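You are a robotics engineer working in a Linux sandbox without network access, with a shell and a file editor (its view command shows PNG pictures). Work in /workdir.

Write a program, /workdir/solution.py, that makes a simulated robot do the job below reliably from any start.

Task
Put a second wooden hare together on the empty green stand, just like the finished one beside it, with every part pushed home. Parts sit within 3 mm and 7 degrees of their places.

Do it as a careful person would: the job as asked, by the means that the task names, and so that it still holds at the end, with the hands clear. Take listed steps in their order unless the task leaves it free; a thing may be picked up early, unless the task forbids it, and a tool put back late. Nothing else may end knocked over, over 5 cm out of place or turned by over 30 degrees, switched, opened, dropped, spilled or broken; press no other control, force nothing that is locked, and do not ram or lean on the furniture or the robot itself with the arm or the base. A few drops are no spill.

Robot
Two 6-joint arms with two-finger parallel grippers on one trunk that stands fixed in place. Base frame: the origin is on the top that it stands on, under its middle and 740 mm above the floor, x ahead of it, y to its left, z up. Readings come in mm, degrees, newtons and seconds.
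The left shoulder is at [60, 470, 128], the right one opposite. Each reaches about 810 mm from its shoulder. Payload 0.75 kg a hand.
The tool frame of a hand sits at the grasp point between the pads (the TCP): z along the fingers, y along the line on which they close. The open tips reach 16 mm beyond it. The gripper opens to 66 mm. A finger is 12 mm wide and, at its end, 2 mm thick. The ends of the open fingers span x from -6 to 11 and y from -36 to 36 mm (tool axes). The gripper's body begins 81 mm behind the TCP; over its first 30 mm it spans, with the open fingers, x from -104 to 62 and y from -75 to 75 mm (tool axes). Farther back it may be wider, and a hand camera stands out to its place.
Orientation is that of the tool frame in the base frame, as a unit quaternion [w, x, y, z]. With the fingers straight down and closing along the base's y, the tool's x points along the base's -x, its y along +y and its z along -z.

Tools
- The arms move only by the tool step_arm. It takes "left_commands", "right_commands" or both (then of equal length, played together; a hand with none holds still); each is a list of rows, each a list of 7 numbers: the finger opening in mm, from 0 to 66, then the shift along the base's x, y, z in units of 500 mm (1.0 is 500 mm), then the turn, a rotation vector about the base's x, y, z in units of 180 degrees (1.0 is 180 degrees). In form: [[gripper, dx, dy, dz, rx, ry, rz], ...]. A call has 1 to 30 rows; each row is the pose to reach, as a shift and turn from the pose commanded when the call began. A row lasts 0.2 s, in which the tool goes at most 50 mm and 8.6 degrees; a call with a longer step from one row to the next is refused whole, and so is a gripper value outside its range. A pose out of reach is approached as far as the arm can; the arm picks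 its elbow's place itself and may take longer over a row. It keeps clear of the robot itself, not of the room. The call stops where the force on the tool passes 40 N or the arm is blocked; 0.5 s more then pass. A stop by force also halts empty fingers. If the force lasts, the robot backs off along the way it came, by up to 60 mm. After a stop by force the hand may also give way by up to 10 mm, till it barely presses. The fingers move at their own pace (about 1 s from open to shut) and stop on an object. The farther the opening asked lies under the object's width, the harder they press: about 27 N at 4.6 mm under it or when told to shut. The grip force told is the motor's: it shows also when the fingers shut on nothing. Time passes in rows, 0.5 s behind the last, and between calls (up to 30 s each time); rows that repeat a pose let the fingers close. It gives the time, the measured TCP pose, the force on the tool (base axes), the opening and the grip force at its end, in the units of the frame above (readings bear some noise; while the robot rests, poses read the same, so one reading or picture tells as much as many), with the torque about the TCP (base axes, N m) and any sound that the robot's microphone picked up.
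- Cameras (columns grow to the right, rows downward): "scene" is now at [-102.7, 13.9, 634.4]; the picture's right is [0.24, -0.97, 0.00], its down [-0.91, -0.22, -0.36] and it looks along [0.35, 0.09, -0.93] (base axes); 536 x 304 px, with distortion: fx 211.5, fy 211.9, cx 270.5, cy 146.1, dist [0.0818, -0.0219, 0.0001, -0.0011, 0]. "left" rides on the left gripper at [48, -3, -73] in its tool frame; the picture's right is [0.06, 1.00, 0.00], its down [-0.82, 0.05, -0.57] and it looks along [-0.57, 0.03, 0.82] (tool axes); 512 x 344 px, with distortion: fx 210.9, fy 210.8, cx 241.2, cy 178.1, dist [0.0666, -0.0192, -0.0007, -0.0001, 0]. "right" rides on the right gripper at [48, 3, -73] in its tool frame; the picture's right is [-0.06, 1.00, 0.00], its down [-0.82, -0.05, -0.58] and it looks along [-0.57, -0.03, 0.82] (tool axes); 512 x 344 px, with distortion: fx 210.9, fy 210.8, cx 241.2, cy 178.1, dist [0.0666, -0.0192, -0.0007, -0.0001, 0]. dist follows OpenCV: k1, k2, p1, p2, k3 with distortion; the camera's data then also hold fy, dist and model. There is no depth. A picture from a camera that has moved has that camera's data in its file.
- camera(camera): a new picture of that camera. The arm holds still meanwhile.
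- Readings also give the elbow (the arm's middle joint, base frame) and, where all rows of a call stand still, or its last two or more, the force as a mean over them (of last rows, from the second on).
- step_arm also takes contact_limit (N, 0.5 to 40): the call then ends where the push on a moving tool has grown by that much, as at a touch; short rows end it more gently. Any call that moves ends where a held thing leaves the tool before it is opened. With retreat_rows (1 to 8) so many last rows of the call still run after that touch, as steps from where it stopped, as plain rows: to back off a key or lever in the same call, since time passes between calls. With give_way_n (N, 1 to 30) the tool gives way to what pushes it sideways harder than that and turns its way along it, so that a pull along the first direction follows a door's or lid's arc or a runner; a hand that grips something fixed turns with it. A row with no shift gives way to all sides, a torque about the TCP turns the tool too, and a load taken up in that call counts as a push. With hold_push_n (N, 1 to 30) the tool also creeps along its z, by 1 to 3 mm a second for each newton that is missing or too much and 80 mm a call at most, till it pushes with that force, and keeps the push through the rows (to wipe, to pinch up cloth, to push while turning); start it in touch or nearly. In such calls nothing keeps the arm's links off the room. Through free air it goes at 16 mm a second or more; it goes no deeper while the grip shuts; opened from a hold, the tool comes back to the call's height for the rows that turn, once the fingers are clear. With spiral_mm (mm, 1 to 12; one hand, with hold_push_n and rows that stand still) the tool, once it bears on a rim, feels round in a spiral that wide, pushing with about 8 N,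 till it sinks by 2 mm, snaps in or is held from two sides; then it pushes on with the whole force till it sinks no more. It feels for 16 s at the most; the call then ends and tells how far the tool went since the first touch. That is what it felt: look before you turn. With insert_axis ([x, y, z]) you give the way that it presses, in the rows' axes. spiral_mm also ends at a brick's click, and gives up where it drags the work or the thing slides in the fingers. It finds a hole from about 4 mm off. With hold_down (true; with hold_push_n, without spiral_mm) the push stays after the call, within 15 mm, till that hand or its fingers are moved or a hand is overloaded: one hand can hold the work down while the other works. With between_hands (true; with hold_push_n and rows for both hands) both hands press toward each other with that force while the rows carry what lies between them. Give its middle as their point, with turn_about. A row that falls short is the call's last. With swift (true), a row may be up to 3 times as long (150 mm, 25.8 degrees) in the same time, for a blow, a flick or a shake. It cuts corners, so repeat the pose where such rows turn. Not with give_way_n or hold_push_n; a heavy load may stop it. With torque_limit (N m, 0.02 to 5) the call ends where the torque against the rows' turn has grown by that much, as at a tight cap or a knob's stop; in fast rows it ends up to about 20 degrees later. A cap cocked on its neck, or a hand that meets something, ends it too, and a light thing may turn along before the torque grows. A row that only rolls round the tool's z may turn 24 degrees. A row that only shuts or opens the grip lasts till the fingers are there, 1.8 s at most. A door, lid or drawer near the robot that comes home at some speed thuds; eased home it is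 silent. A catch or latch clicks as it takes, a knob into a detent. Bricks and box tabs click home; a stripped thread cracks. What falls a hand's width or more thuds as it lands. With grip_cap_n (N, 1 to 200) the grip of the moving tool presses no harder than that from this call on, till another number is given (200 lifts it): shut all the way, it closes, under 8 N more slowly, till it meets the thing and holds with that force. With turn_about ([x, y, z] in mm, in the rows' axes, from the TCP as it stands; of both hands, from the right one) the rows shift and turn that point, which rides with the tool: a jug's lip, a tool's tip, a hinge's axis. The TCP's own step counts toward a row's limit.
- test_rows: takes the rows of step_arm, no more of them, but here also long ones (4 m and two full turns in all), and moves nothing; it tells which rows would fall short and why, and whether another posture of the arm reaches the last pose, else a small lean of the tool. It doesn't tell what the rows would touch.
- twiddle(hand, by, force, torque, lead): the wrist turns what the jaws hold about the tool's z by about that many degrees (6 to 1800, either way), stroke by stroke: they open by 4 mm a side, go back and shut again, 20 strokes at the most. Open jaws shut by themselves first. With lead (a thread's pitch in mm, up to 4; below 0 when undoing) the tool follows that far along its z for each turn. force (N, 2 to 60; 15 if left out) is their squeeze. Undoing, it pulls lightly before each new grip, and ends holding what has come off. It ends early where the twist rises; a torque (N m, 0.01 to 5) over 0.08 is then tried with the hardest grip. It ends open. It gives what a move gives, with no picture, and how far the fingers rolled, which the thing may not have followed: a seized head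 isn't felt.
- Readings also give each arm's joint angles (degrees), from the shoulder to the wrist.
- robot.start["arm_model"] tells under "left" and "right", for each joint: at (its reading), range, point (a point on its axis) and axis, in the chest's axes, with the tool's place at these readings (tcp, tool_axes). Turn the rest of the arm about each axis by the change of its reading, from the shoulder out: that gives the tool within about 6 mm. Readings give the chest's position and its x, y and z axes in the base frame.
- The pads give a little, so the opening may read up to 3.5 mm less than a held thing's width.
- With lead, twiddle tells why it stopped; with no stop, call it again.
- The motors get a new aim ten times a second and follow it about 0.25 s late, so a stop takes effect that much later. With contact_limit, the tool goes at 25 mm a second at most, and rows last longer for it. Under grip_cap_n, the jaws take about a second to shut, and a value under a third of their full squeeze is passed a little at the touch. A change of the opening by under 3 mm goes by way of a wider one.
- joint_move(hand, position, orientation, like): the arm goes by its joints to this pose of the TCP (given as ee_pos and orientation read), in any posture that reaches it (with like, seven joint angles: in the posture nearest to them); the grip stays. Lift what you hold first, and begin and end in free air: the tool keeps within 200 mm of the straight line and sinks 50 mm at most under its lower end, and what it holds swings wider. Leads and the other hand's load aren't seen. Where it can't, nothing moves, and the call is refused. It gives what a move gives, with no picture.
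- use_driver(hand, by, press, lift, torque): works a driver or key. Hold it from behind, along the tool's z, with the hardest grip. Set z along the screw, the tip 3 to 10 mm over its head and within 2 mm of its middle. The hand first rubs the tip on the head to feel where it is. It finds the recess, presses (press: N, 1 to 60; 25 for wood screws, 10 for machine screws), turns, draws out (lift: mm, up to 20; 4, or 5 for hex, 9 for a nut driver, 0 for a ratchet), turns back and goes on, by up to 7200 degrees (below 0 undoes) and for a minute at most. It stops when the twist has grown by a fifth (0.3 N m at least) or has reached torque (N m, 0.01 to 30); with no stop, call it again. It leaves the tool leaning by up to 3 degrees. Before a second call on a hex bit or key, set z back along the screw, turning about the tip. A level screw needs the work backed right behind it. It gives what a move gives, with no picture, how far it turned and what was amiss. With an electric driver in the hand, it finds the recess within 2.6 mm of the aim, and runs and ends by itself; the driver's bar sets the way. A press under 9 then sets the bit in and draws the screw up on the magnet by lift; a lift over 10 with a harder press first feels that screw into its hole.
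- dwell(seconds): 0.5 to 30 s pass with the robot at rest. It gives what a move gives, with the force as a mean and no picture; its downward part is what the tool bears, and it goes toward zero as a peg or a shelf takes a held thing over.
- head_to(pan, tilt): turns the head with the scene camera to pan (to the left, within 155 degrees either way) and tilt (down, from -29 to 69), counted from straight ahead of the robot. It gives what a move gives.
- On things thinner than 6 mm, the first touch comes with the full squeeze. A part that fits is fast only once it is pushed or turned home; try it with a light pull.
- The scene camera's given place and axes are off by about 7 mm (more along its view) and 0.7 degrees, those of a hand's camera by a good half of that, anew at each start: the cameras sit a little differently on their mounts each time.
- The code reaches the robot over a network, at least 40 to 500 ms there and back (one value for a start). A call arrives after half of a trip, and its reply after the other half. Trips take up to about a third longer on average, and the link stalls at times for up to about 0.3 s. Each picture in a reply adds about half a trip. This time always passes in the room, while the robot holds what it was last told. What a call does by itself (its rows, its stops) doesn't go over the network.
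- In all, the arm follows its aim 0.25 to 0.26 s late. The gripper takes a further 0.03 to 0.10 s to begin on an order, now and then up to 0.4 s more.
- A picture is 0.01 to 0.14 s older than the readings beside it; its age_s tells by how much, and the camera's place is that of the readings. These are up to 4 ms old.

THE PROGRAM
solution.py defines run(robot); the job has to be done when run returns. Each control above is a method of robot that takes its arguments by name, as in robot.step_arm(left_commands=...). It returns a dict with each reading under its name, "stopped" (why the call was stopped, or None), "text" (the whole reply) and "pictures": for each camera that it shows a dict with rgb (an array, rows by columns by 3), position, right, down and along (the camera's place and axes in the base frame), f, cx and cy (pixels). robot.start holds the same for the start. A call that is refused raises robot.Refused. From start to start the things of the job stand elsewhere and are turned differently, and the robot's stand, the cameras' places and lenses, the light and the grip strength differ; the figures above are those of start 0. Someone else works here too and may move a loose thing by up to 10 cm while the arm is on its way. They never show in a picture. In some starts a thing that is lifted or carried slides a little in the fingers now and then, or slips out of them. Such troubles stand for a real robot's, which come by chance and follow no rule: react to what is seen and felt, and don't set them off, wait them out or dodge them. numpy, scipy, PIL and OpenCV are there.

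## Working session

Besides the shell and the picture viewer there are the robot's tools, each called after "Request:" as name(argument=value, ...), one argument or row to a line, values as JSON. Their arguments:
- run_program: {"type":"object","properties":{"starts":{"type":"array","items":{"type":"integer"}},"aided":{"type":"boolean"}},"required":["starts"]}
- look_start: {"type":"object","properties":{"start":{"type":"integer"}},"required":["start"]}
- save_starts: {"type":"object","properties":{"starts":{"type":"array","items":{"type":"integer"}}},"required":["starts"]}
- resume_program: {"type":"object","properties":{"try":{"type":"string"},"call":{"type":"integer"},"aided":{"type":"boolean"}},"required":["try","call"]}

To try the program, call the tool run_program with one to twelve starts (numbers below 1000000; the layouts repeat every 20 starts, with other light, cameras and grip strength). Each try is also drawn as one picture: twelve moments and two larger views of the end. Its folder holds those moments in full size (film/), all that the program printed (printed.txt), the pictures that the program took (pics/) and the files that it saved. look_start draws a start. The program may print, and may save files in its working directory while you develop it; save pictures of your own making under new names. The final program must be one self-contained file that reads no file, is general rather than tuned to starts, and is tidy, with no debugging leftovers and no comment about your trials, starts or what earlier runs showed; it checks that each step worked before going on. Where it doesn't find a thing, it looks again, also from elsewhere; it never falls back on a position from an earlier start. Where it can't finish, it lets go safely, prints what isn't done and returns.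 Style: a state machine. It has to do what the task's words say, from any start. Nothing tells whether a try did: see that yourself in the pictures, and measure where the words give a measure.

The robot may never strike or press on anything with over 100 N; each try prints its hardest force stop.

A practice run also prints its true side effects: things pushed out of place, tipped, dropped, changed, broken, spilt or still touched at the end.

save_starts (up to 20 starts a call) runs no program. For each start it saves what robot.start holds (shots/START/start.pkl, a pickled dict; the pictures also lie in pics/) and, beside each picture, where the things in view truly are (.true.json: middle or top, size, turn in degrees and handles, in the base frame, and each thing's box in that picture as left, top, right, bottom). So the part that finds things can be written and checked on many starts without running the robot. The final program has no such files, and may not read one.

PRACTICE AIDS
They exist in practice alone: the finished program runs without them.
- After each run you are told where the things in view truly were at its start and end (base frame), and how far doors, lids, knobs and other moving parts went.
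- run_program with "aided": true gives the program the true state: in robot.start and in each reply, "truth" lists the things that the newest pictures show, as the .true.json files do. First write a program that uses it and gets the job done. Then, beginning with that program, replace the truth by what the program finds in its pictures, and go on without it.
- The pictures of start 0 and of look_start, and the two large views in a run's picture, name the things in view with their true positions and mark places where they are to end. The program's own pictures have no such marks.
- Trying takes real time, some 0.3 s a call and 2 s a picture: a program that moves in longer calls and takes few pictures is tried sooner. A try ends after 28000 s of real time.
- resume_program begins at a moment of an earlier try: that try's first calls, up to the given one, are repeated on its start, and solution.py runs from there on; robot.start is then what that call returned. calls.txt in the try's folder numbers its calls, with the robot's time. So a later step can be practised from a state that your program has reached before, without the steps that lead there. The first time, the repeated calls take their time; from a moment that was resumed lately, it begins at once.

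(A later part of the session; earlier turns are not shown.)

```bash
cd /workdir; cat src/c_vision.py
```

```text
# ---------------------------------------------------------------- vision

Outline = namedtuple("Outline", "points pixels normals inner outer ends")
Fit = namedtuple("Fit", "pose score information count")


class Picture:
    """A camera picture with its lens, its pose and the things that ride in front of it."""

    def __init__(self, data):
        self.image = data["rgb"].astype(np.float32)
        self.size = np.array(self.image.shape[1::-1])
        self.focus = np.array([data["f"], data.get("fy", data["f"])])
        self.centre = np.array([data["cx"], data["cy"]])
        self.lens = data.get("dist", np.zeros(5))
        axes = Rotation.from_matrix(np.c_[data["right"], data["down"], data["along"]])
        self.pose = frame(axes.as_matrix(), data["position"])
        self.riders = []
        self.paints = paint_maps(self.image)

    def project(self, points):
        """Pixels of points given in the camera's frame."""
        k1, k2, p1, p2, k3 = self.lens
        x, y = points[..., 0] / points[..., 2], points[..., 1] / points[..., 2]
        r = np.minimum(x * x + y * y, 2.6)
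        gain = 1 + r * (k1 + r * (k2 + r * k3))
        u = x * gain + 2 * p1 * x * y + p2 * (r + 2 * x * x)
        v = y * gain + p1 * (r + 2 * y * y) + 2 * p2 * x * y
        return np.stack([u, v], -1) * self.focus + self.centre

    def pixels(self, points):
        local = carry(inverse(self.pose), points)
        local[..., 2] = np.maximum(local[..., 2], 5)
        return self.project(local)

    def rays(self, pixels):
        pixels = np.asarray(pixels, float)
        rays = np.concatenate([(pixels - self.centre) / self.focus, np.ones_like(pixels[..., :1])], -1)
        for _ in range(6):
            rays[..., :2] -= (self.project(rays) - pixels) / self.focus
        return rays @ self.pose[:3, :3].T

    def on_level(self, pixels, z):
        rays, eye = self.rays(pixels), self.pose[:3, 3]
        return eye + rays * (z - eye[2]) / np.minimum(rays[..., 2:], -1e-3)

    def holds(self, pixels, margin=3):
        return ((pixels > margin) & (pixels < self.size - 1 - margin)).all(-1)


def sample(image, pixels):
    pixels = pixels.astype(np.float32)
    return cv2.remap(image, pixels[..., 0], pixels[..., 1], cv2.INTER_CUBIC, borderMode=cv2.BORDER_REPLICATE)


def paint_maps(image):
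    """For each paint, how much each pixel looks like it."""
    logs = np.log(cv2.GaussianBlur(image, (0, 0), 0.6) + 6)
    a, b, top = logs[..., 0] - logs[..., 1], logs[..., 1] - logs[..., 2], logs.max(-1)
    return np.array([
        sigmoid((-a - 0.12) * 25) * sigmoid((b - 0.05) * 20),
        sigmoid((a - 0.6 - 0.45 * b) * 14),
        sigmoid((a - 0.39) * 25) * sigmoid((b - 0.2) * 15),
        sigmoid((a - 0.14) * 30) * sigmoid((0.42 - a) * 25) * sigmoid((b - 0.2) * 20),
        sigmoid((0.1 - b) * 50) * sigmoid((0.1 - abs(a)) * 40) * sigmoid((top - 4.2) * 6),
        sigmoid((-b - 0.12) * 20),
        sigmoid((3.74 - top) * 8),
        sigmoid((a - 0.3) * 20) * sigmoid((0.15 - b) * 15),
        sigmoid((4.44 - top) * 5)], np.float32)


def entry(piece, eye, targets):
    """Where the rays from eye enter a convex piece: 1 is at the target, inf is a miss."""
    result = np.full(len(targets), np.inf)
    rays = targets - eye
    near = norm(np.cross(unit(rays), piece.middle - eye)) < piece.radius
    if near.any():
        slope = rays[near] @ piece.planes[:, :3].T
        where = -(piece.planes[:, :3] @ eye + piece.planes[:, 3]) / np.where(slope == 0, 1e-9, slope)
        first = np.where(slope < 0, where, -np.inf).max(1)
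        last = np.where(slope >= 0, where, np.inf).min(1)
        result[near] = np.where((first < last) & (last > 0), first, np.inf)
    return result


def walk(corners, local, pixels, usable, spacing):
    """Even samples round a loop: its two corners, the blend of them and the outward normal."""
    following = np.roll(corners, -1)
    a, b = pixels[corners], pixels[following]
    lengths = norm(b - a) + 1e-9
    marks = np.r_[0, np.cumsum(lengths)]
    count = int(min(marks[-1] / spacing, 400)) + 1
    along = (np.arange(count) + 0.5) * marks[-1] / count
    side = np.searchsorted(marks, along) - 1
    share = (along - marks[side]) / lengths[side]
    first, second = corners[side], following[side]
    blend = share * local[first, 2] / (share * local[first, 2] + (1 - share) * local[second, 2])
    winding = np.sign(np.sum(a[:, 0] * b[:, 1] - a[:, 1] * b[:, 0]))
    normals = (b - a)[side, ::-1] * [winding, -winding] / lengths[side, None]
    return np.c_[first, second, blend, normals][usable[first] & usable[second] & (marks[-1] > 6)]


def outline(picture, shape, pose, others=(), spacing=2.0):
    """Samples on those edges of the shape that the picture should show."""
    to_camera = inverse(picture.pose) @ pose
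    eye = inverse(to_camera)[:3, 3]
    local = carry(to_camera, shape.points)
    usable = local[:, 2] > 8
    local[:, 2] = np.maximum(local[:, 2], 8)
    pixels = picture.project(local)
    flat = (local[:, :2] / local[:, 2:]).astype(np.float32)
    loops = []
    for index, piece in enumerate(shape.pieces):
        hull = cv2.convexHull(flat[piece.corners], returnPoints=False)[:, 0]
        loops.append((piece.corners[hull], index, piece.paint, -1))
    for mark in shape.marks:
        facing = np.sum(unit(eye - shape.points[mark.corners]) * mark.normals, 1) > 0.25
        usable[mark.corners] &= facing
        if facing.any():
            loops.append((mark.corners, mark.piece, mark.paint, shape.pieces[mark.piece].paint))
    rows = [walk(loop[0], local, pixels, usable, spacing) for loop in loops]
    owner, inner, outer = np.repeat([loop[1:] for loop in loops], [len(r) for r in rows], 0).T
    rows = np.vstack(rows)
    ends, blend, normals = rows[:, :2].astype(int), rows[:, 2:3], rows[:, 3:]
    points = shape.points[ends[:, 0]] * (1 - blend) + shape.points[ends[:, 1]] * blend
    local = carry(to_camera, points)
    pixels = picture.project(local)
    keep = picture.holds(pixels) & (norm(local[:, :2]) < 1.5 * local[:, 2])

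    beside = carry(picture.pose, local + level(normals, 0) * local[:, 2:] * 0.8 / picture.focus[0])
    limit = 1 - 1.5 / norm(local)
    behind = np.where(outer >= 0, -np.inf, np.inf)
    for number, (thing, place) in enumerate([(shape, pose), *others, *picture.riders]):
        if number and thing is shape and place is pose:
            continue
        back = inverse(place)
        eye, targets = carry(back, picture.pose[:3, 3]), carry(back, beside)
        if not np.any(norm(np.cross(unit(targets - eye), thing.middle - eye)) < thing.radius):
            continue
        for index, piece in enumerate(thing.pieces):
            depth = entry(piece, eye, targets)
            if number == 0:
                depth[owner == index] = np.inf
            keep &= depth > limit
            nearer = depth < behind
            behind[nearer], outer[nearer] = depth[nearer], piece.paint
    keep &= outer != inner
    return Outline(points[keep], pixels[keep], normals[keep], inner[keep], outer[keep], rows[keep, :3])


def find_edges(picture, edges, reach):
    """How far outside each sample the picture's edge lies, and how convincing it is."""
    steps = np.arange(-reach - 3, reach + 3.01, 0.5)
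    across = edges.pixels[:, None] + steps[:, None] * edges.normals[:, None]
    tangents = edges.normals[:, None, ::-1] * [1, -1]
    colours = sum(sample(picture.image, across + k * tangents) for k in (-0.8, 0, 0.8)) / 3
    slope = 2 * norm(gaussian_filter1d(colours, 1.2, axis=1, order=1))
    contrast = slope / (gaussian_filter1d(colours.mean(2), 2, axis=1) + 25)
    inside = np.zeros(slope.shape)
    for paints, weight in ((edges.inner, 1.0), (edges.outer, -0.7)):
        for paint in np.unique(paints[paints >= 0]):
            inside[paints == paint] += weight * sample(picture.paints[paint], across[paints == paint])
    inside = uniform_filter1d(inside, 4, axis=1)
    quality = np.zeros(slope.shape)
    quality[:, 4:-4] = np.clip(0.2 + inside[:, :-8] - inside[:, 8:], 0.02, 1)
    quality[:, 1:-1] *= (slope[:, 1:-1] > slope[:, :-2]) & (slope[:, 1:-1] >= slope[:, 2:])
    quality *= contrast / (contrast + 0.08) * (np.abs(steps) <= reach)
    best = np.argmax(quality * np.exp(-0.5 * (steps / reach) ** 2), 1).clip(1, len(steps) - 2)
    before, peak, after = (slope[np.arange(len(best)), best + k] for k in (-1, 0, 1))
    fine = np.clip((before - after) / np.minimum(before - 2 * peak + after, -1e-6), -2, 2)
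    return steps[best] + fine / 4, quality[np.arange(len(best)), best]


def leverage(picture, edges, pose, pivot):
    """Pixels by which each edge sample moves outward for each component of a nudge."""
    points = carry(pose, edges.points)
    local = carry(inverse(picture.pose), points)
    normals = edges.normals * picture.focus
    pull = np.c_[normals, -np.sum(normals * local[:, :2], 1) / local[:, 2]] / local[:, 2:]
    pull = pull @ picture.pose[:3, :3].T
    return np.c_[pull, np.radians(np.cross(points - carry(pose, pivot), pull))]


def stiffness(spread, axes=np.eye(4)):
    """Information matrix of a pose known to within spread, along and about the given axes."""
    basis = np.kron(np.eye(2), axes[:3, :3])
    return basis @ np.diag(np.array(spread, float) ** -2) @ basis.T


def fit(pictures, shape, pose, prior, others=(), reaches=(6, 4, 2.5, 1.5), expected=None):
    """Draws the shape's edges onto those of the pictures; prior holds it near the expected pose."""
    expected = pose if expected is None else expected
    for reach in reaches:
        found = []
        for picture in pictures:
            edges = outline(picture, shape, pose, others)
            if len(edges.points):
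                found.append(np.c_[(leverage(picture, edges, pose, shape.middle), *find_edges(picture, edges, reach))])
        if sum(map(len, found)) < 12:
            return Fit(pose, 0.0, np.zeros((6, 6)), 0)
        found = np.vstack(found)
        lever, offsets, quality = found[:, :6], found[:, 6], found[:, 7]
        strayed = difference(pose, expected, shape.middle)
        step, scale = np.zeros(6), max(0.35, reach / 4)
        for power in (1, 1, 2, 2, 2):
            weights = quality / (1 + ((offsets - lever @ step) / scale) ** 2) ** power / (2 * scale) ** 2
            information = lever.T @ (lever * weights[:, None])
            step = np.linalg.solve(information + prior, lever.T @ (weights * offsets) - prior @ strayed)
        pose = nudge(pose, step, shape.middle)
    score = np.mean(quality * np.exp(-0.5 * ((offsets - lever @ step) / 0.7) ** 2))
    return Fit(pose, float(score), information, len(offsets))
```

```bash
cd /workdir; cat src/d_arm.py
```

```text
# ---------------------------------------------------------------- arms

UPPER_ARM, FOREARM, HAND = np.array([59.55, 0, 300]), 300.0, 199.7
JOINT_RANGE = np.array([[-175, 175], [-104, 70], [2, 178], [-175, 175], [12, 126], [-175, 175]], float)
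DOWN = turn(Y, 180)
TOOL_TO_HAND = shift(2.9, 0, 16.5)
MAX_OPENING = 66.0


class Blocked(Exception):
    """A move did not get where it was meant to."""


class Arm:
    """One arm: its kinematics, its calibration, and moves that make up for the play of its joints."""

    def __init__(self, robot, side):
        self.robot, self.side = robot, side
        self.sign = 1.0 if side == "right" else -1.0
        self.shoulder = np.add(robot.start["chest position"], robot.start["arm_model"][side]["point"][1])
        self.offsets = np.zeros(6)
        self.lag = np.zeros(6)
        self.grip = MAX_OPENING
        self.read(robot.start)
        self.nominal_mount = inverse(self.tool(self.joints)) @ Picture(robot.start["pictures"][side]).pose
        self.mount = self.nominal_mount
        self.camera_to_hand = inverse(self.mount) @ TOOL_TO_HAND
        self.sightings = []

    def read(self, reply):
        w, x, y, z = reply[self.side + "_orientation"]
        tool = frame(Rotation.from_quat([x, y, z, w]).as_matrix(), reply[self.side + "_ee_pos"])
        told = np.delete(reply[self.side + "_joint angles"], 2)
        joints = self.solve(tool)
        self.joints = joints if np.all(np.abs(joints - told) < 2) else told
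        self.opening = reply[self.side + "_gripper_width"]
        self.force = np.array(reply.get(self.side + "_mean force", reply[self.side + "_force"]))
        self.reply = reply

    def links(self, joints):
        """Elbow, wrist and tool frame at these joint angles."""
        waist = shift(*self.shoulder) @ turn(Z, self.sign * joints[0])
        elbow = waist @ turn(Y, joints[1]) @ shift(*UPPER_ARM) @ turn(Y, joints[2] - 90)
        wrist = elbow @ shift(FOREARM) @ turn(X, self.sign * joints[3]) @ turn(Y, joints[4])
        return elbow, wrist, wrist @ turn(X, self.sign * joints[5]) @ shift(HAND) @ turn(Y, 90)

    def tool(self, joints):
        return self.links(joints)[2]

    def solve(self, tool):
        """Joint angles for a tool frame; nan where it is out of reach."""
        wrist = tool[:3, 3] - HAND * tool[:3, 2] - self.shoulder
        upper = norm(UPPER_ARM)
        cosine = (wrist @ wrist - upper ** 2 - FOREARM ** 2) / (2 * upper * FOREARM)
        if abs(cosine) > 1:
            return np.full(6, np.nan)
        bend = np.arccos(cosine)
        lean = np.arctan2(norm(wrist[:2]), wrist[2]) - np.arctan2(FOREARM * np.sin(bend), upper + FOREARM * cosine)
        crank = np.arctan2(UPPER_ARM[0], UPPER_ARM[2])
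        waist, shoulder, elbow = np.degrees([np.arctan2(wrist[1], wrist[0]), lean - crank, bend + crank])
        m = (turn(Z, waist) @ turn(Y, shoulder + elbow - 90)).T[:3, :3] @ (tool @ turn(Y, -90))[:3, :3]
        roll, pitch, spin = np.degrees([np.arctan2(m[1, 0], -m[2, 0]), np.arccos(np.clip(m[0, 0], -1, 1)),
                                        np.arctan2(m[0, 1], m[0, 2])])
        return np.array([self.sign * waist, shoulder, elbow, self.sign * roll, pitch, self.sign * spin])

    def camera_at(self, joints):
        return self.tool(joints + self.offsets) @ self.mount

    def hand_at(self, joints):
        return self.camera_at(joints) @ self.camera_to_hand

    @property
    def hand(self):
        return self.hand_at(self.joints)

    def joints_for(self, hand):
        return self.solve(hand @ inverse(self.mount @ self.camera_to_hand)) - self.offsets

    def slack(self, joints):
        """Degrees to the nearest joint limit; negative where the posture is out of reach."""
        if np.isnan(joints).any():
            return -1.0
        stretched = joints[2] - 25
        return min(np.min(joints - JOINT_RANGE[:, 0]), np.min(JOINT_RANGE[:, 1] - joints), stretched)

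    def play(self):
        """By how much each joint trails its command; the shoulder's grows with its load."""
        elbow, wrist, _ = self.links(self.joints)
        reach = norm(wrist[:2, 3] - self.shoulder[:2])
        return np.array([0.12, np.clip(0.0016 * reach, 0.3, 0.85), 0.45, 0.2, 0.22, 0.15])

    def call(self, rows, **options):
        rows = [[float(self.grip), *map(float, np.r_[row[:3] / 500, row[3:] / 180])] for row in rows]
        try:
            reply = self.robot.step_arm(**{self.side + "_commands": rows}, **options)
        except self.robot.Refused as refusal:
            raise Blocked(str(refusal)) from refusal
        self.read(reply)
        return reply

    def follow(self, path, pace=45.0, rest=0, **options):
        """Runs through a list of joint angles. Returns why it stopped, or None."""
        play, last, lag, aims = self.play(), self.joints, self.lag, []
        for joints in path:
            lag = np.where(np.abs(joints - last) > 0.03, np.sign(joints - last) * play, lag)
            aims.append(joints + lag)
            last = joints
        rows, last = [], self.joints + self.lag
        for aim in aims:
            count = 1
            while True:
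                poses = [self.tool(last + (aim - last) * k / count) for k in range(count + 1)]
                steps = np.array([difference(b, a) for a, b in zip(poses, poses[1:])])
                excess = max(norm(steps[:, :3]).max() / pace, norm(steps[:, 3:]).max() / 8.2)
                if excess <= 1:
                    break
                count = max(count + 1, int(count * excess))
            rows += poses[1:]
            last = aim
        origin = self.tool(self.joints + self.lag)
        while rows:
            now, rows = rows[:21], rows[21:]
            reply = self.call([difference(row, origin) for row in now + now[-1:] * (0 if rows else rest)], **options)
            if reply["stopped"]:
                self.lag = np.zeros(6)
                return reply["stopped"]
            origin = now[-1]
        self.lag = np.clip(last - self.joints, -play, play)
        return None

    def line(self, hand, step=8.0):
        """Joint angles along the straight line from here to a pose of the hand."""
        start = self.hand
        change = difference(hand, start)
        count = int(max(norm(change[:3]) / step, norm(change[3:]) / 6)) + 1
        path = [self.joints_for(nudge(start, change * (k + 1) / count)) for k in range(count)]
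        if np.isnan(path).any():
            raise Blocked("out of reach")
        return path

    def glide(self, hand, step=8.0, **options):
        return self.follow(self.line(hand, step), **options)

    def settle(self, hand, point=(0, 0, 0), spread=(0.6, 0.6, 0.6, 0.7, 0.7, 0.7), axes=np.eye(4), tries=8):
        """Corrects the joints till a point of the hand is within spread of where it should be.

        A joint cannot make very small steps, so as few are moved as will do. Returns the error left,
        in units of spread.
        """
        weight = np.linalg.cholesky(stiffness(spread, axes)).T
        for attempt in range(tries + 1):
            here = self.hand
            error = weight @ difference(hand, here, point)
            if np.abs(error).max() < 1 or attempt == tries:
                return np.abs(error).max()
            effect = weight @ np.array([difference(self.hand_at(self.joints + 0.1 * e), here, point) / 0.1
                                        for e in np.eye(6)]).T
            options = []
            for choice in range(1, 64):
                moved = np.array([choice >> k & 1 for k in range(6)], bool)
                columns, step = effect[:, moved], np.zeros(6)
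                step[moved] = np.linalg.solve(columns.T @ columns + 0.01 * np.eye(moved.sum()), columns.T @ error)
                options.append((np.sum((error - effect @ step) ** 2) + np.sum((0.1 * columns) ** 2), choice, step))
            if self.follow([self.joints + min(options)[2]]):
                raise Blocked("stopped while settling")

    def set_grip(self, opening, **options):
        self.grip = float(np.clip(opening, 0, MAX_OPENING))
        return self.call([np.zeros(6)], **options)

    def fingers(self):
        return Shape([(piece, BLACK) for piece in finger_pieces(self.opening)])

    def look(self):
        picture = Picture(self.robot.camera(camera=self.side)["pictures"][self.side])
        picture.arm, picture.joints, picture.fingers = self, self.joints, self.fingers()
        picture.told = picture.pose
        self.place(picture)
        return picture

    def place(self, picture):
        """Gives one of this arm's pictures its pose according to the calibration."""
        picture.pose = self.camera_at(picture.joints)
        picture.hand = picture.pose @ self.camera_to_hand
        picture.riders = [(picture.fingers, picture.hand)]
```

```bash
cd /workdir; cat dev/base.py dev/vis0.py dev/models0.py dev/fit_parts.py dev/an3b.py dev/an3.py
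```

```text
import numpy as np, pickle, cv2, time
from scipy.spatial.transform import Rotation as Rot
def qR(q): return Rot.from_quat([q[1],q[2],q[3],q[0]]).as_matrix()
def Rq(R):
    q=Rot.from_matrix(R).as_quat(); return [float(q[3]),float(q[0]),float(q[1]),float(q[2])]
def rv(v): return Rot.from_rotvec(v).as_matrix()
def lg(R): return Rot.from_matrix(R).as_rotvec()
def Rz(d): return rv([0,0,np.radians(d)])
def Ry(d): return rv([0,np.radians(d),0])
def Rx(d): return rv([np.radians(d),0,0])
DOWN=np.diag([-1.,1,-1])
class Dev:
    def __init__(s,robot):
        s.r=robot; s.last=robot.start; s.log=[]
        s.cmd={h:(np.array(s.last[h+'_ee_pos']),qR(s.last[h+'_orientation'])) for h in ('left','right')}
        s.g={h:66. for h in ('left','right')}
    def note(s,o,tag):
        s.last=o
        s.log.append((tag,o,{h:(s.cmd[h][0].copy(),s.cmd[h][1].copy()) for h in s.cmd}))
        return o
    def pose(s,h): return np.array(s.last[h+'_ee_pos']),qR(s.last[h+'_orientation'])
    def go(s,h,p,R=None,g=None,step=40,ang=8,hold=0,**kw):
        p0,R0=s.cmd[h]; p=np.array(p,float)
        if R is None: R=R0
        if g is not None: s.g[h]=g
        w=lg(R@R0.T); d=p-p0
        n=max(1,int(np.ceil(max(np.linalg.norm(d)/step,np.degrees(np.linalg.norm(w))/ang))))
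        done=0
        while done<n:
            m=min(30-hold,n-done)
            rows=[[s.g[h]]+list(d*(i+1)/n/500)+list(w*(i+1)/n/np.pi) for i in range(m)]
            done+=m
            if done==n: rows+= [rows[-1]]*hold
            o=s.r.step_arm(**{h+'_commands':[[float(x) for x in r] for r in rows]},**kw)
            s.cmd[h]=(p0+d*done/n, rv(w*done/n)@R0)
            s.note(o,'go')
            if o['stopped']:
                print('STOP',o['stopped']); s.cmd[h]=s.pose(h); break
        return o
    def cam(s,c,tag='cam'):
        return s.note(s.r.camera(camera=c),tag)
    def save(s,name='log.pkl'):
        pickle.dump((s.r.start,s.log),open(name,'wb'))
def look_pose(h,target,az,el,dist):
    """tool pose such that the hand camera looks at target, heading az (deg), depression el"""
    R=Rz(az)@Ry(el-55)@DOWN
    c=np.array([48,-3 if h=='left' else 3,-73.]); a=np.array([-.57,0,.82])
    return np.array(target)-R@a*dist-R@c,R
SG={'left':-1.,'right':1.}
R0=Ry(-90)@DOWN
LIM=np.array([[-175,175],[-104,70],[2,178],[-175,175],[-105,126],[-175,175.]])
def fk(h,q):
    s=SG[h]; A=Rz(s*q[0]); p=np.array([60,-470*s,128.])
    p=p+A@Ry(q[1])@np.array([59.55,0,300]); B=A@Ry(q[1]+q[2]-90)
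    p=p+B@np.array([300,0,0.]); C=B@Rx(s*q[3])@Ry(q[4])@Rx(s*q[5])
    return p+C@np.array([199.7,0,0]),C@R0
def ik(h,p,R):
    s=SG[h]; w=np.array(p)-199.7*R[:,2]-np.array([60,-470*s,128.])
    a=np.degrees(np.arctan2(w[1],w[0])); r=np.hypot(w[0],w[1]); D=np.hypot(r,w[2]); L=np.hypot(59.55,300)
    c=(D*D-L*L-300*300)/(2*L*300)
    if abs(c)>1: return None
    e=np.arccos(c); u=np.arctan2(r,w[2])-np.arctan2(300*np.sin(e),L+300*np.cos(e))
    o=np.degrees(np.arctan2(59.55,300)); q2=np.degrees(u)-o; q3=np.degrees(e)+o
    M=(Rz(a)@Ry(q2+q3-90)).T@R@R0.T
    q5=np.degrees(np.arccos(np.clip(M[0,0],-1,1))); q4=np.degrees(np.arctan2(M[1,0],-M[2,0])); q6=np.degrees(np.arctan2(M[0,1],M[0,2]))
    return np.array([s*a,q2,q3,s*q4,q5,s*q6])
def okq(q,m=3): return q is not None and np.all(q>LIM[:,0]+m) and np.all(q<LIM[:,1]-m)
def jgo(d,h,p,R,**kw):
    q1=ik(h,p,R)
    if not okq(q1): print('no ik',p,q1); return None
    q0=ik(h,*d.cmd[h]); n=2
    if q0 is None: q0=np.array(d.last[h+'_joint angles'])[[0,1,3,4,5,6]]; d.cmd[h]=fk(h,q0); print('lost')
    while True:
        P=[fk(h,q0+(q1-q0)*i/n) for i in range(n+1)]
        if all(np.linalg.norm(a[0]-b[0])<45 and np.degrees(np.linalg.norm(lg(a[1]@b[1].T)))<8.3 for a,b in zip(P,P[1:])): break
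        n+=1
    P=P[1:]
    while P:
        p0,Ra=d.cmd[h]; c=P[:20]; P=P[20:]
        rows=[[d.g[h]]+[float(x) for x in np.r_[(a-p0)/500,lg(b@Ra.T)/np.pi]] for a,b in c]
        o=d.r.step_arm(**{h+'_commands':rows},**kw); d.cmd[h]=c[-1]; d.note(o,'go')
        if o['stopped']: print('STOP',o['stopped']); d.cmd[h]=d.pose(h); break
    return o
import numpy as np, cv2
from scipy.spatial import ConvexHull
from scipy.spatial.transform import Rotation as Rot
def pose(R=None,p=(0,0,0)):
    T=np.eye(4); T[:3,3]=p
    if R is not None: T[:3,:3]=R
    return T
def inv(T): return pose(T[:3,:3].T,-T[:3,:3].T@T[:3,3])
def apply(T,P): return P@T[:3,:3].T+T[:3,3]
def twist(x): return pose(Rot.from_rotvec(x[3:]).as_matrix(),x[:3])
def untwist(T): return np.r_[T[:3,3],Rot.from_matrix(T[:3,:3]).as_rotvec()]
class Pic:
    def __init__(s,d):
        s.rgb=d['rgb']; s.f=np.array([d['f'],d.get('fy',d['f'])]); s.c=np.array([d['cx'],d['cy']]); s.k=d['dist']
        R=Rot.from_matrix(np.c_[d['right'],d['down'],d['along']]).as_matrix()
        s.T=pose(R,d['position']); s.img=s.rgb.astype(np.float32)
        s.h,s.w=s.rgb.shape[:2]
    def px(s,P):
        x=P[...,0]/P[...,2]; y=P[...,1]/P[...,2]; r=np.minimum(x*x+y*y,2.6); k=s.k
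        g=1+k[0]*r+k[1]*r*r+k[4]*r**3
        return np.stack([x*g+2*k[2]*x*y+k[3]*(r+2*x*x), y*g+k[2]*(r+2*y*y)+2*k[3]*x*y],-1)*s.f+s.c
    def ray(s,uv):
        uv=np.asarray(uv,float); v=np.concatenate([(uv-s.c)/s.f,np.ones(uv.shape[:-1]+(1,))],-1)
        for _ in range(8): v[...,:2]-=(s.px(v)-uv)/s.f
        return v
    def at(s,img,uv):
        uv=uv.astype(np.float32)
        return cv2.remap(img,uv[...,0],uv[...,1],cv2.INTER_CUBIC,borderMode=cv2.BORDER_REPLICATE)
def load(run):
    import pickle,glob
    st,log=pickle.load(open(glob.glob(f'/workdir/runs/{run}*/log.pkl')[0],'rb'))
    out=[]; last=st
    for tag,o,c in log:
        if 'time' in o: last=o
        for h,d in o['pictures'].items():
            p=Pic(d); p.hand=h; p.tag=tag; p.read=last; p.cmd=c; p.truth=o.get('truth'); out.append(p)
    return st,out
def plane_view(p,T,z,x0,x1,y0,y1,s):
    X,Y=np.meshgrid(np.arange(x1,x0,-1/s),np.arange(y1,y0,-1/s),indexing='ij')
    P=apply(inv(T),np.stack([X,Y,X*0+z],-1))
    return p.at(p.rgb,p.px(P))
from trk import *
from scipy.interpolate import PchipInterpolator, CubicSpline
def stand(p,planes=True):
    o=rrect(-p['a']/2,p['a']/2,-p['b']/2,p['b']/2,[p['r0'],p['r1'],p['r2'],p['r3']],5)
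    return Shape([(prism(o,6,p['zt']),GREEN),(peg(p['px'],p['py'],p['pw'],p['pw'],p['zt'],p['pz'],p['c'],p['ch']),WOOD)],
        [(at(rect(p['hx'],p['hy'],p['hw']),p['zt']),UP,DARK,0)],planes)
STAND=dict(a=96,b=120,r0=30,r1=30,r2=26,r3=26,zt=22.,px=-10.,py=0.,pw=12.,pz=47.,c=1.,ch=1.5,hx=20.,hy=39.,hw=8.6)
def feet(p,planes=True):
    w=p['w']/2
    ps=[(prism(rrect(p['x0'],p['x1'],-w,w,[0,p['r'],p['r'],0],4),0,p['h']),WHITE)]
    for s in (1,-1):
        o=rrect(p['x1'],p['x2'],p['g'],p['w2']/2,[p['rt'],0,0,p['rt']],4)*[1,s]; ps.append((prism(o,0,p['h']),WHITE))
    return Shape(ps,[(at(rect(0,0,p['hw']),p['h']),UP,DARK,0),(at(rect(0,0,p['hw']),0),-UP,DARK,0)],planes)
FEET=dict(w=42,w2=42,x0=-16,x1=13,x2=45,g=3,r=10,rt=8.9,h=9,hw=13)
def smooth(z,r,n=17):
    z=np.array(z,float); u=(1-np.cos(np.linspace(.35,np.pi-.35,n)))/2; u=(u-u[0])/(u[-1]-u[0]); zz=u*(z[-1]-z[0])+z[0]
    return np.c_[zz,np.sqrt(np.maximum(CubicSpline(z,np.array(r)**2)(zz),.01))]
def body(p,planes=True):
    H=p['H']; pr=smooth(np.linspace(0,H,7),[p[f'r{i}'] for i in range(7)]); V=lathe(pr,48); V[:,1]=np.clip(V[:,1]*p['sy'],-p['w']/2,p['w']/2)
    ms=[(at(rect(0,0,p['hw']),0),-UP,DARK,0)]
    for s in (1,-1):
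        q=rect(p['ax'],p['az'],p['aw']); ms.append((np.c_[q[:,0],np.full(4,s*p['w']/2),q[:,1]],np.array([0,s,0.]),DARK,0))
    o=ring(p['by'],20,p['bh'])+[0,p['bz']]; x=np.sqrt((np.interp(o[:,1],pr[:,0],pr[:,1])+.2)**2-o[:,0]**2); n=np.c_[x,o[:,0],x*0]
    ms.append((np.c_[x,o],n/np.linalg.norm(n,axis=1)[:,None],WHITE,0))
    return Shape([(V,BROWN),(peg(0,0,p['pw'],p['pw'],H,p['pz'],p['c'],1.5),WOOD),(ball([p['tx'],0,p['tz']],p['tr'],16),WHITE)],ms,planes)
BODY=dict(H=66,r0=17,r1=24,r2=26,r3=26,r4=24,r5=20,r6=11,sy=1.,w=44,hw=13,ax=0,az=44,aw=9.6,pw=10,pz=84,c=1,tx=-28,tz=16,tr=9,by=10,bh=12,bz=24)
def head(p,planes=True):
    H=p['H']; pr=smooth(np.linspace(0,H,5),[p[f'r{i}'] for i in range(5)],13)
    ms=[(at(rect(0,0,p['hw']),0),-UP,DARK,0)]+[(at(rect(p['ex'],s*p['ey'],p['ea'],p['eb']),H),UP,DARK,0) for s in (1,-1)]
    ps=[(lathe(pr,40),BROWN),(ball([p['nx'],0,p['nz']],p['nr'],10),PINK)]
    for s in (1,-1):
        ps+=[(ball([0,0,0],1,12)*[p['ma'],p['mb'],p['mc']]+[p['mx'],s*p['my'],p['mz']],WHITE),(ball([p['ix'],s*p['iy'],p['iz']],p['ir'],10),DARK)]
    return Shape(ps,ms,planes)
HEAD=dict(H=34,r0=13,r1=20.5,r2=23,r3=21.5,r4=16.5,hw=11,ex=0,ey=10,ea=6.6,eb=8.6,nx=22.5,nz=14.5,nr=2.5,ma=3,mb=4.5,mc=3.5,mx=20.5,my=4,mz=10.5,ix=20.5,iy=9,iz=21,ir=2.5)
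def collar(p,planes=True):
    h=p['h']/2; ps=[(prism(ring(p['r']),-h,h),RED)]
    for s in (1,-1):
        ps.append((np.array([[x,s*y,t*z] for x in (p['b0'],p['b1']) for y,z in ((0,p['bi']),(p['by'],p['bo'])) for t in (1,-1)],float),RED))
    return Shape(ps,[(at(rect(0,0,p['hw']),h),UP,DARK,0),(at(rect(0,0,p['hw']),-h),-UP,DARK,0)],planes)
COLLAR=dict(h=7,r=15,b0=14.5,b1=21,by=13,bi=2,bo=4.5,hw=11)
def arm(p,planes=True):
    w=p['w']/2; a=np.linspace(0,np.pi,9)
    o=np.vstack([np.c_[w*np.cos(a),p['z1']-p['rt']+p['rt']*np.sin(a)],[[-w,p['z0']+p['ch']],[-p['wb']/2,p['z0']],[p['wb']/2,p['z0']],[w,p['z0']+p['ch']]]])
    return Shape([(prism(o,0,p['t'])[:,[0,2,1]],BROWN),(peg(0,0,p['pw'],p['pv'],0,-p['pl'],p['c'],1.5)[:,[0,2,1]],WOOD)],[],planes)
ARM=dict(w=18,z1=9,rt=9,z0=-31,ch=5,wb=13,t=9,pw=9,pv=9,pl=12,c=1)
def egg(p,planes=True):
    H=p['H']; z=H*np.array([0,.1,.3,.5,.7,.9,1]); pr=smooth(z,[p[f'r{i}'] for i in range(7)])
    return Shape([(lathe(pr,28),BLUE),(peg(0,0,p['pw'],p['pw'],0,-p['pl'],p['c'],1.5),WOOD)],[],planes)
EGG=dict(H=34,r0=4,r1=9,r2=12.5,r3=13,r4=11.3,r5=6.8,r6=1,pw=7.6,pl=10,c=1)
from models0 import *
from base import Rz,Ry,Rx
import pickle
st,P=load('005'); ims=[]
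def init(p,sh,Ts,n=1):
    best=(None,-1)
    for T in Ts:
        T=inv(p.T)@T
        for d in ([0,0,0],[0,6,-5],[6,3,-3],[-6,3,-3],[0,-6,-5]):
            T1,s,f=fit(p,sh,pose(None,d)@T,reaches=(12,9,6,4,3,2))
            if s>best[1]: best=(T1,s)
    return best[0]
def job(name,mk,par,idx,Ts,free,show=4):
    obs=[[P[i],init(P[i],mk(par),Ts),[]] for i in idx]
    print(name); shapefit(mk,par,free,obs,iters=8)
    for p,T,_ in obs[:show]: ims.append(draw(p,[(mk(par),T)],size=300))
    return obs
job('stand',stand,STAND,range(7),[pose(None,(190,20,0))],['a','r0','r1','r2','r3','zt','px','py','pw','pz','c','hx','hy','hw'],0)
job('feet',feet,FEET,[7,8,9,3],[pose(Rz(-77),np.array([100,60,6])-Rz(-77)@[14.5,0,0])],['x0','x1','x2','g','r','rt','h','hw','w2'])
job('head',head,HEAD,[10,11,12,13,14,15],[pose(Rz(-160)@Rz(a)@Ry(15)@Rz(-a),(304,40,20))@pose(None,(0,0,-17)) for a in (120,160,200)],[k for k in HEAD if k not in('H','hw','ex')],6)
job('body',body,BODY,range(16,24),[pose(Ry(96)@Rz(a),(369,-247,27))@pose(None,(5,0,-42)) for a in (-40,40,-20,20)],[k for k in BODY if k not in('w','ax','sy')],8)
job('collar',collar,COLLAR,range(28,33),[pose(Rz(168),(116,-276,10))@pose(None,(-3,0,0))],['h','b0','b1','by','bi','bo','hw'],5)
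job('arm',arm,ARM,range(33,38),[pose(Rz(-16+a),(113,-40,26))@pose(None,(0,1.5,11)) for a in (0,180)],['z1','rt','ch','wb','t','pw','pv','pl','c','w'],5)
sheet(ims,6,'/workdir/v/a.png')
pickle.dump(dict(STAND=STAND,FEET=FEET,HEAD=HEAD,BODY=BODY,COLLAR=COLLAR,ARM=ARM),open('par0.pkl','wb'))
from models0 import *
from base import *
import pickle
from scipy.optimize import least_squares
np.set_printoptions(suppress=True,linewidth=200)
D=pickle.load(open('an3.pkl','rb'))
def frames(h,q):
    s=SG[h]; A=Rz(s*q[0]); p1=np.array([60,-470*s,128.]); p2=p1+A@Ry(q[1])@np.array([59.55,0,300]); B=A@Ry(q[1]+q[2]-90)
    p3=p2+B@[300,0,0.]; B2=B@Rx(s*q[3]); C=B2@Ry(q[4])@Rx(s*q[5]); p4=p3+C@[199.7,0,0]
    return [p1,p1,p2,p3,p3,p3,p4],[np.array([0,0,s]),A[:,1],A[:,1],s*B[:,0],B2[:,1],s*C[:,0]]
def torq(h,q):
    p,ax=frames(h,q); m=[(1,(p[1]*.3+p[2]*.7),.8),(2,(p[2]+p[3])/2,.7),(5,p[3]*.6+p[6]*.4,.9)]
    return np.array([sum(np.dot(ax[j],np.cross(c-p[j],[0,0,-9.81e-3*w])) for k,c,w in m if k>=j) for j in range(6)])
def model(h,o,x,mode):
    q=ik(h,o['Tr'][:3,3],o['Tr'][:3,:3]); M=inv(o['Tr'])@o['Tread']
    dq=x[:6].copy()
    if mode>=1: t=torq(h,q); dq[1:5]+=x[12:16]*t[1:5]
    if mode>=2: dq[1:5]+=x[16:20]*np.tanh(t[1:5]/.05)
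    p,R=fk(h,q+dq); return pose(R,p)@M@twist(np.r_[x[6:9],np.radians(x[9:12])])
for run in D:
  for h in ('left','right'):
    O=[o for o in D[run] if o['h']==h and o['tag']=='pose' and o['s']>.42]
    def res(x,mode,pr=True):
        r=[]
        for o in O:
            T=model(h,o,x,mode); e=untwist(inv(o['T1'])@inv(T)@o['Tc']@o['T1']); r.append(np.r_[e[:3]+np.cross(e[3:],[0,0,22]),np.degrees(e[3:])*1.5])
        return np.r_[np.ravel(r),x*.1] if pr else np.array(r)/[1,1,1,1.5,1.5,1.5]
    print(run,h,len(O),'raw',res(np.zeros(20),0,False).std(0).round(1),res(np.zeros(20),0,False).mean(0).round(1))
    for mode in (0,1,2):
        x=least_squares(res,np.zeros(20),args=(mode,),loss='soft_l1').x
        print('   ',mode,res(x,mode,False).std(0).round(2),x[:12+4*mode].round(1))
from models0 import *
from base import *
import pickle,sys
STAND.update(zt=22,pz=47,hw=8.5,r2=24,r3=24,pw=12,c=.8)
sh=stand(STAND); D={}
for run in ['006_start0','006_start2','006_start8','006_start12']:
    st,P=load(run); S=np.array([t for t in st['truth'] if t['name']=='hare stand'][0]['centre']); S[2]=0; out=[]
    for p in P:
        if p.tag=='fingers': continue
        T=inv(p.T)@pose(None,S); best=(None,-1)
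        for d in ([0,0,0],[8,0,0],[-8,0,0],[0,8,0],[0,-8,0],[0,0,-10]):
            T1,s,f=fit(p,sh,pose(None,d)@T,reaches=(24,16,12,8,5,3,2),sd=(15,15,15,.08,.08,.08))
            if s>best[1]: best=(T1,s)
            if s>.5: break
        T1,s,f=fit(p,sh,best[0],reaches=(3,2,1.5,1.5))
        h=p.hand; Tc=pose(None,S)@inv(T1); Tr=pose(qR(p.read[h+'_orientation']),p.read[h+'_ee_pos'])
        out.append(dict(h=h,tag=p.tag,s=s,Tc=Tc,Tread=p.T,Tr=Tr,q=np.array(p.read[h+'_joint angles'])[[0,1,3,4,5,6]],cmd=p.cmd[h],F=p.read[h+'_force'],H=f['H'],T1=T1))
    D[run]=out
    print(run,np.round([o['s'] for o in out if o['tag']=='pose'],2))
pickle.dump(D,open('an3.pkl','wb'))
np.set_printoptions(suppress=True,linewidth=200)
for run in ['006_start0','006_start2']:
    for o in D[run]:
        if o['tag']=='step' and o['h']=='left':
            Tt=o['Tc']@inv(o['Tread'])@o['Tr']; p,R=o['cmd']; R0_=Rz(-90)@DOWN
            print(p.round(0),np.degrees(lg(R@R0_.T)).round(0),'read-cmd',(o['Tr'][:3,3]-p).round(1),np.degrees(lg(o['Tr'][:3,:3]@R.T)).round(1),'true-read',(Tt[:3,3]-o['Tr'][:3,3]).round(1),np.degrees(lg(Tt[:3,:3]@o['Tr'][:3,:3].T)).round(1),'dq',(o['q']-ik('left',p,R)).round(1)) if run=='006_start0' or len(sys.argv)>1 else None
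```

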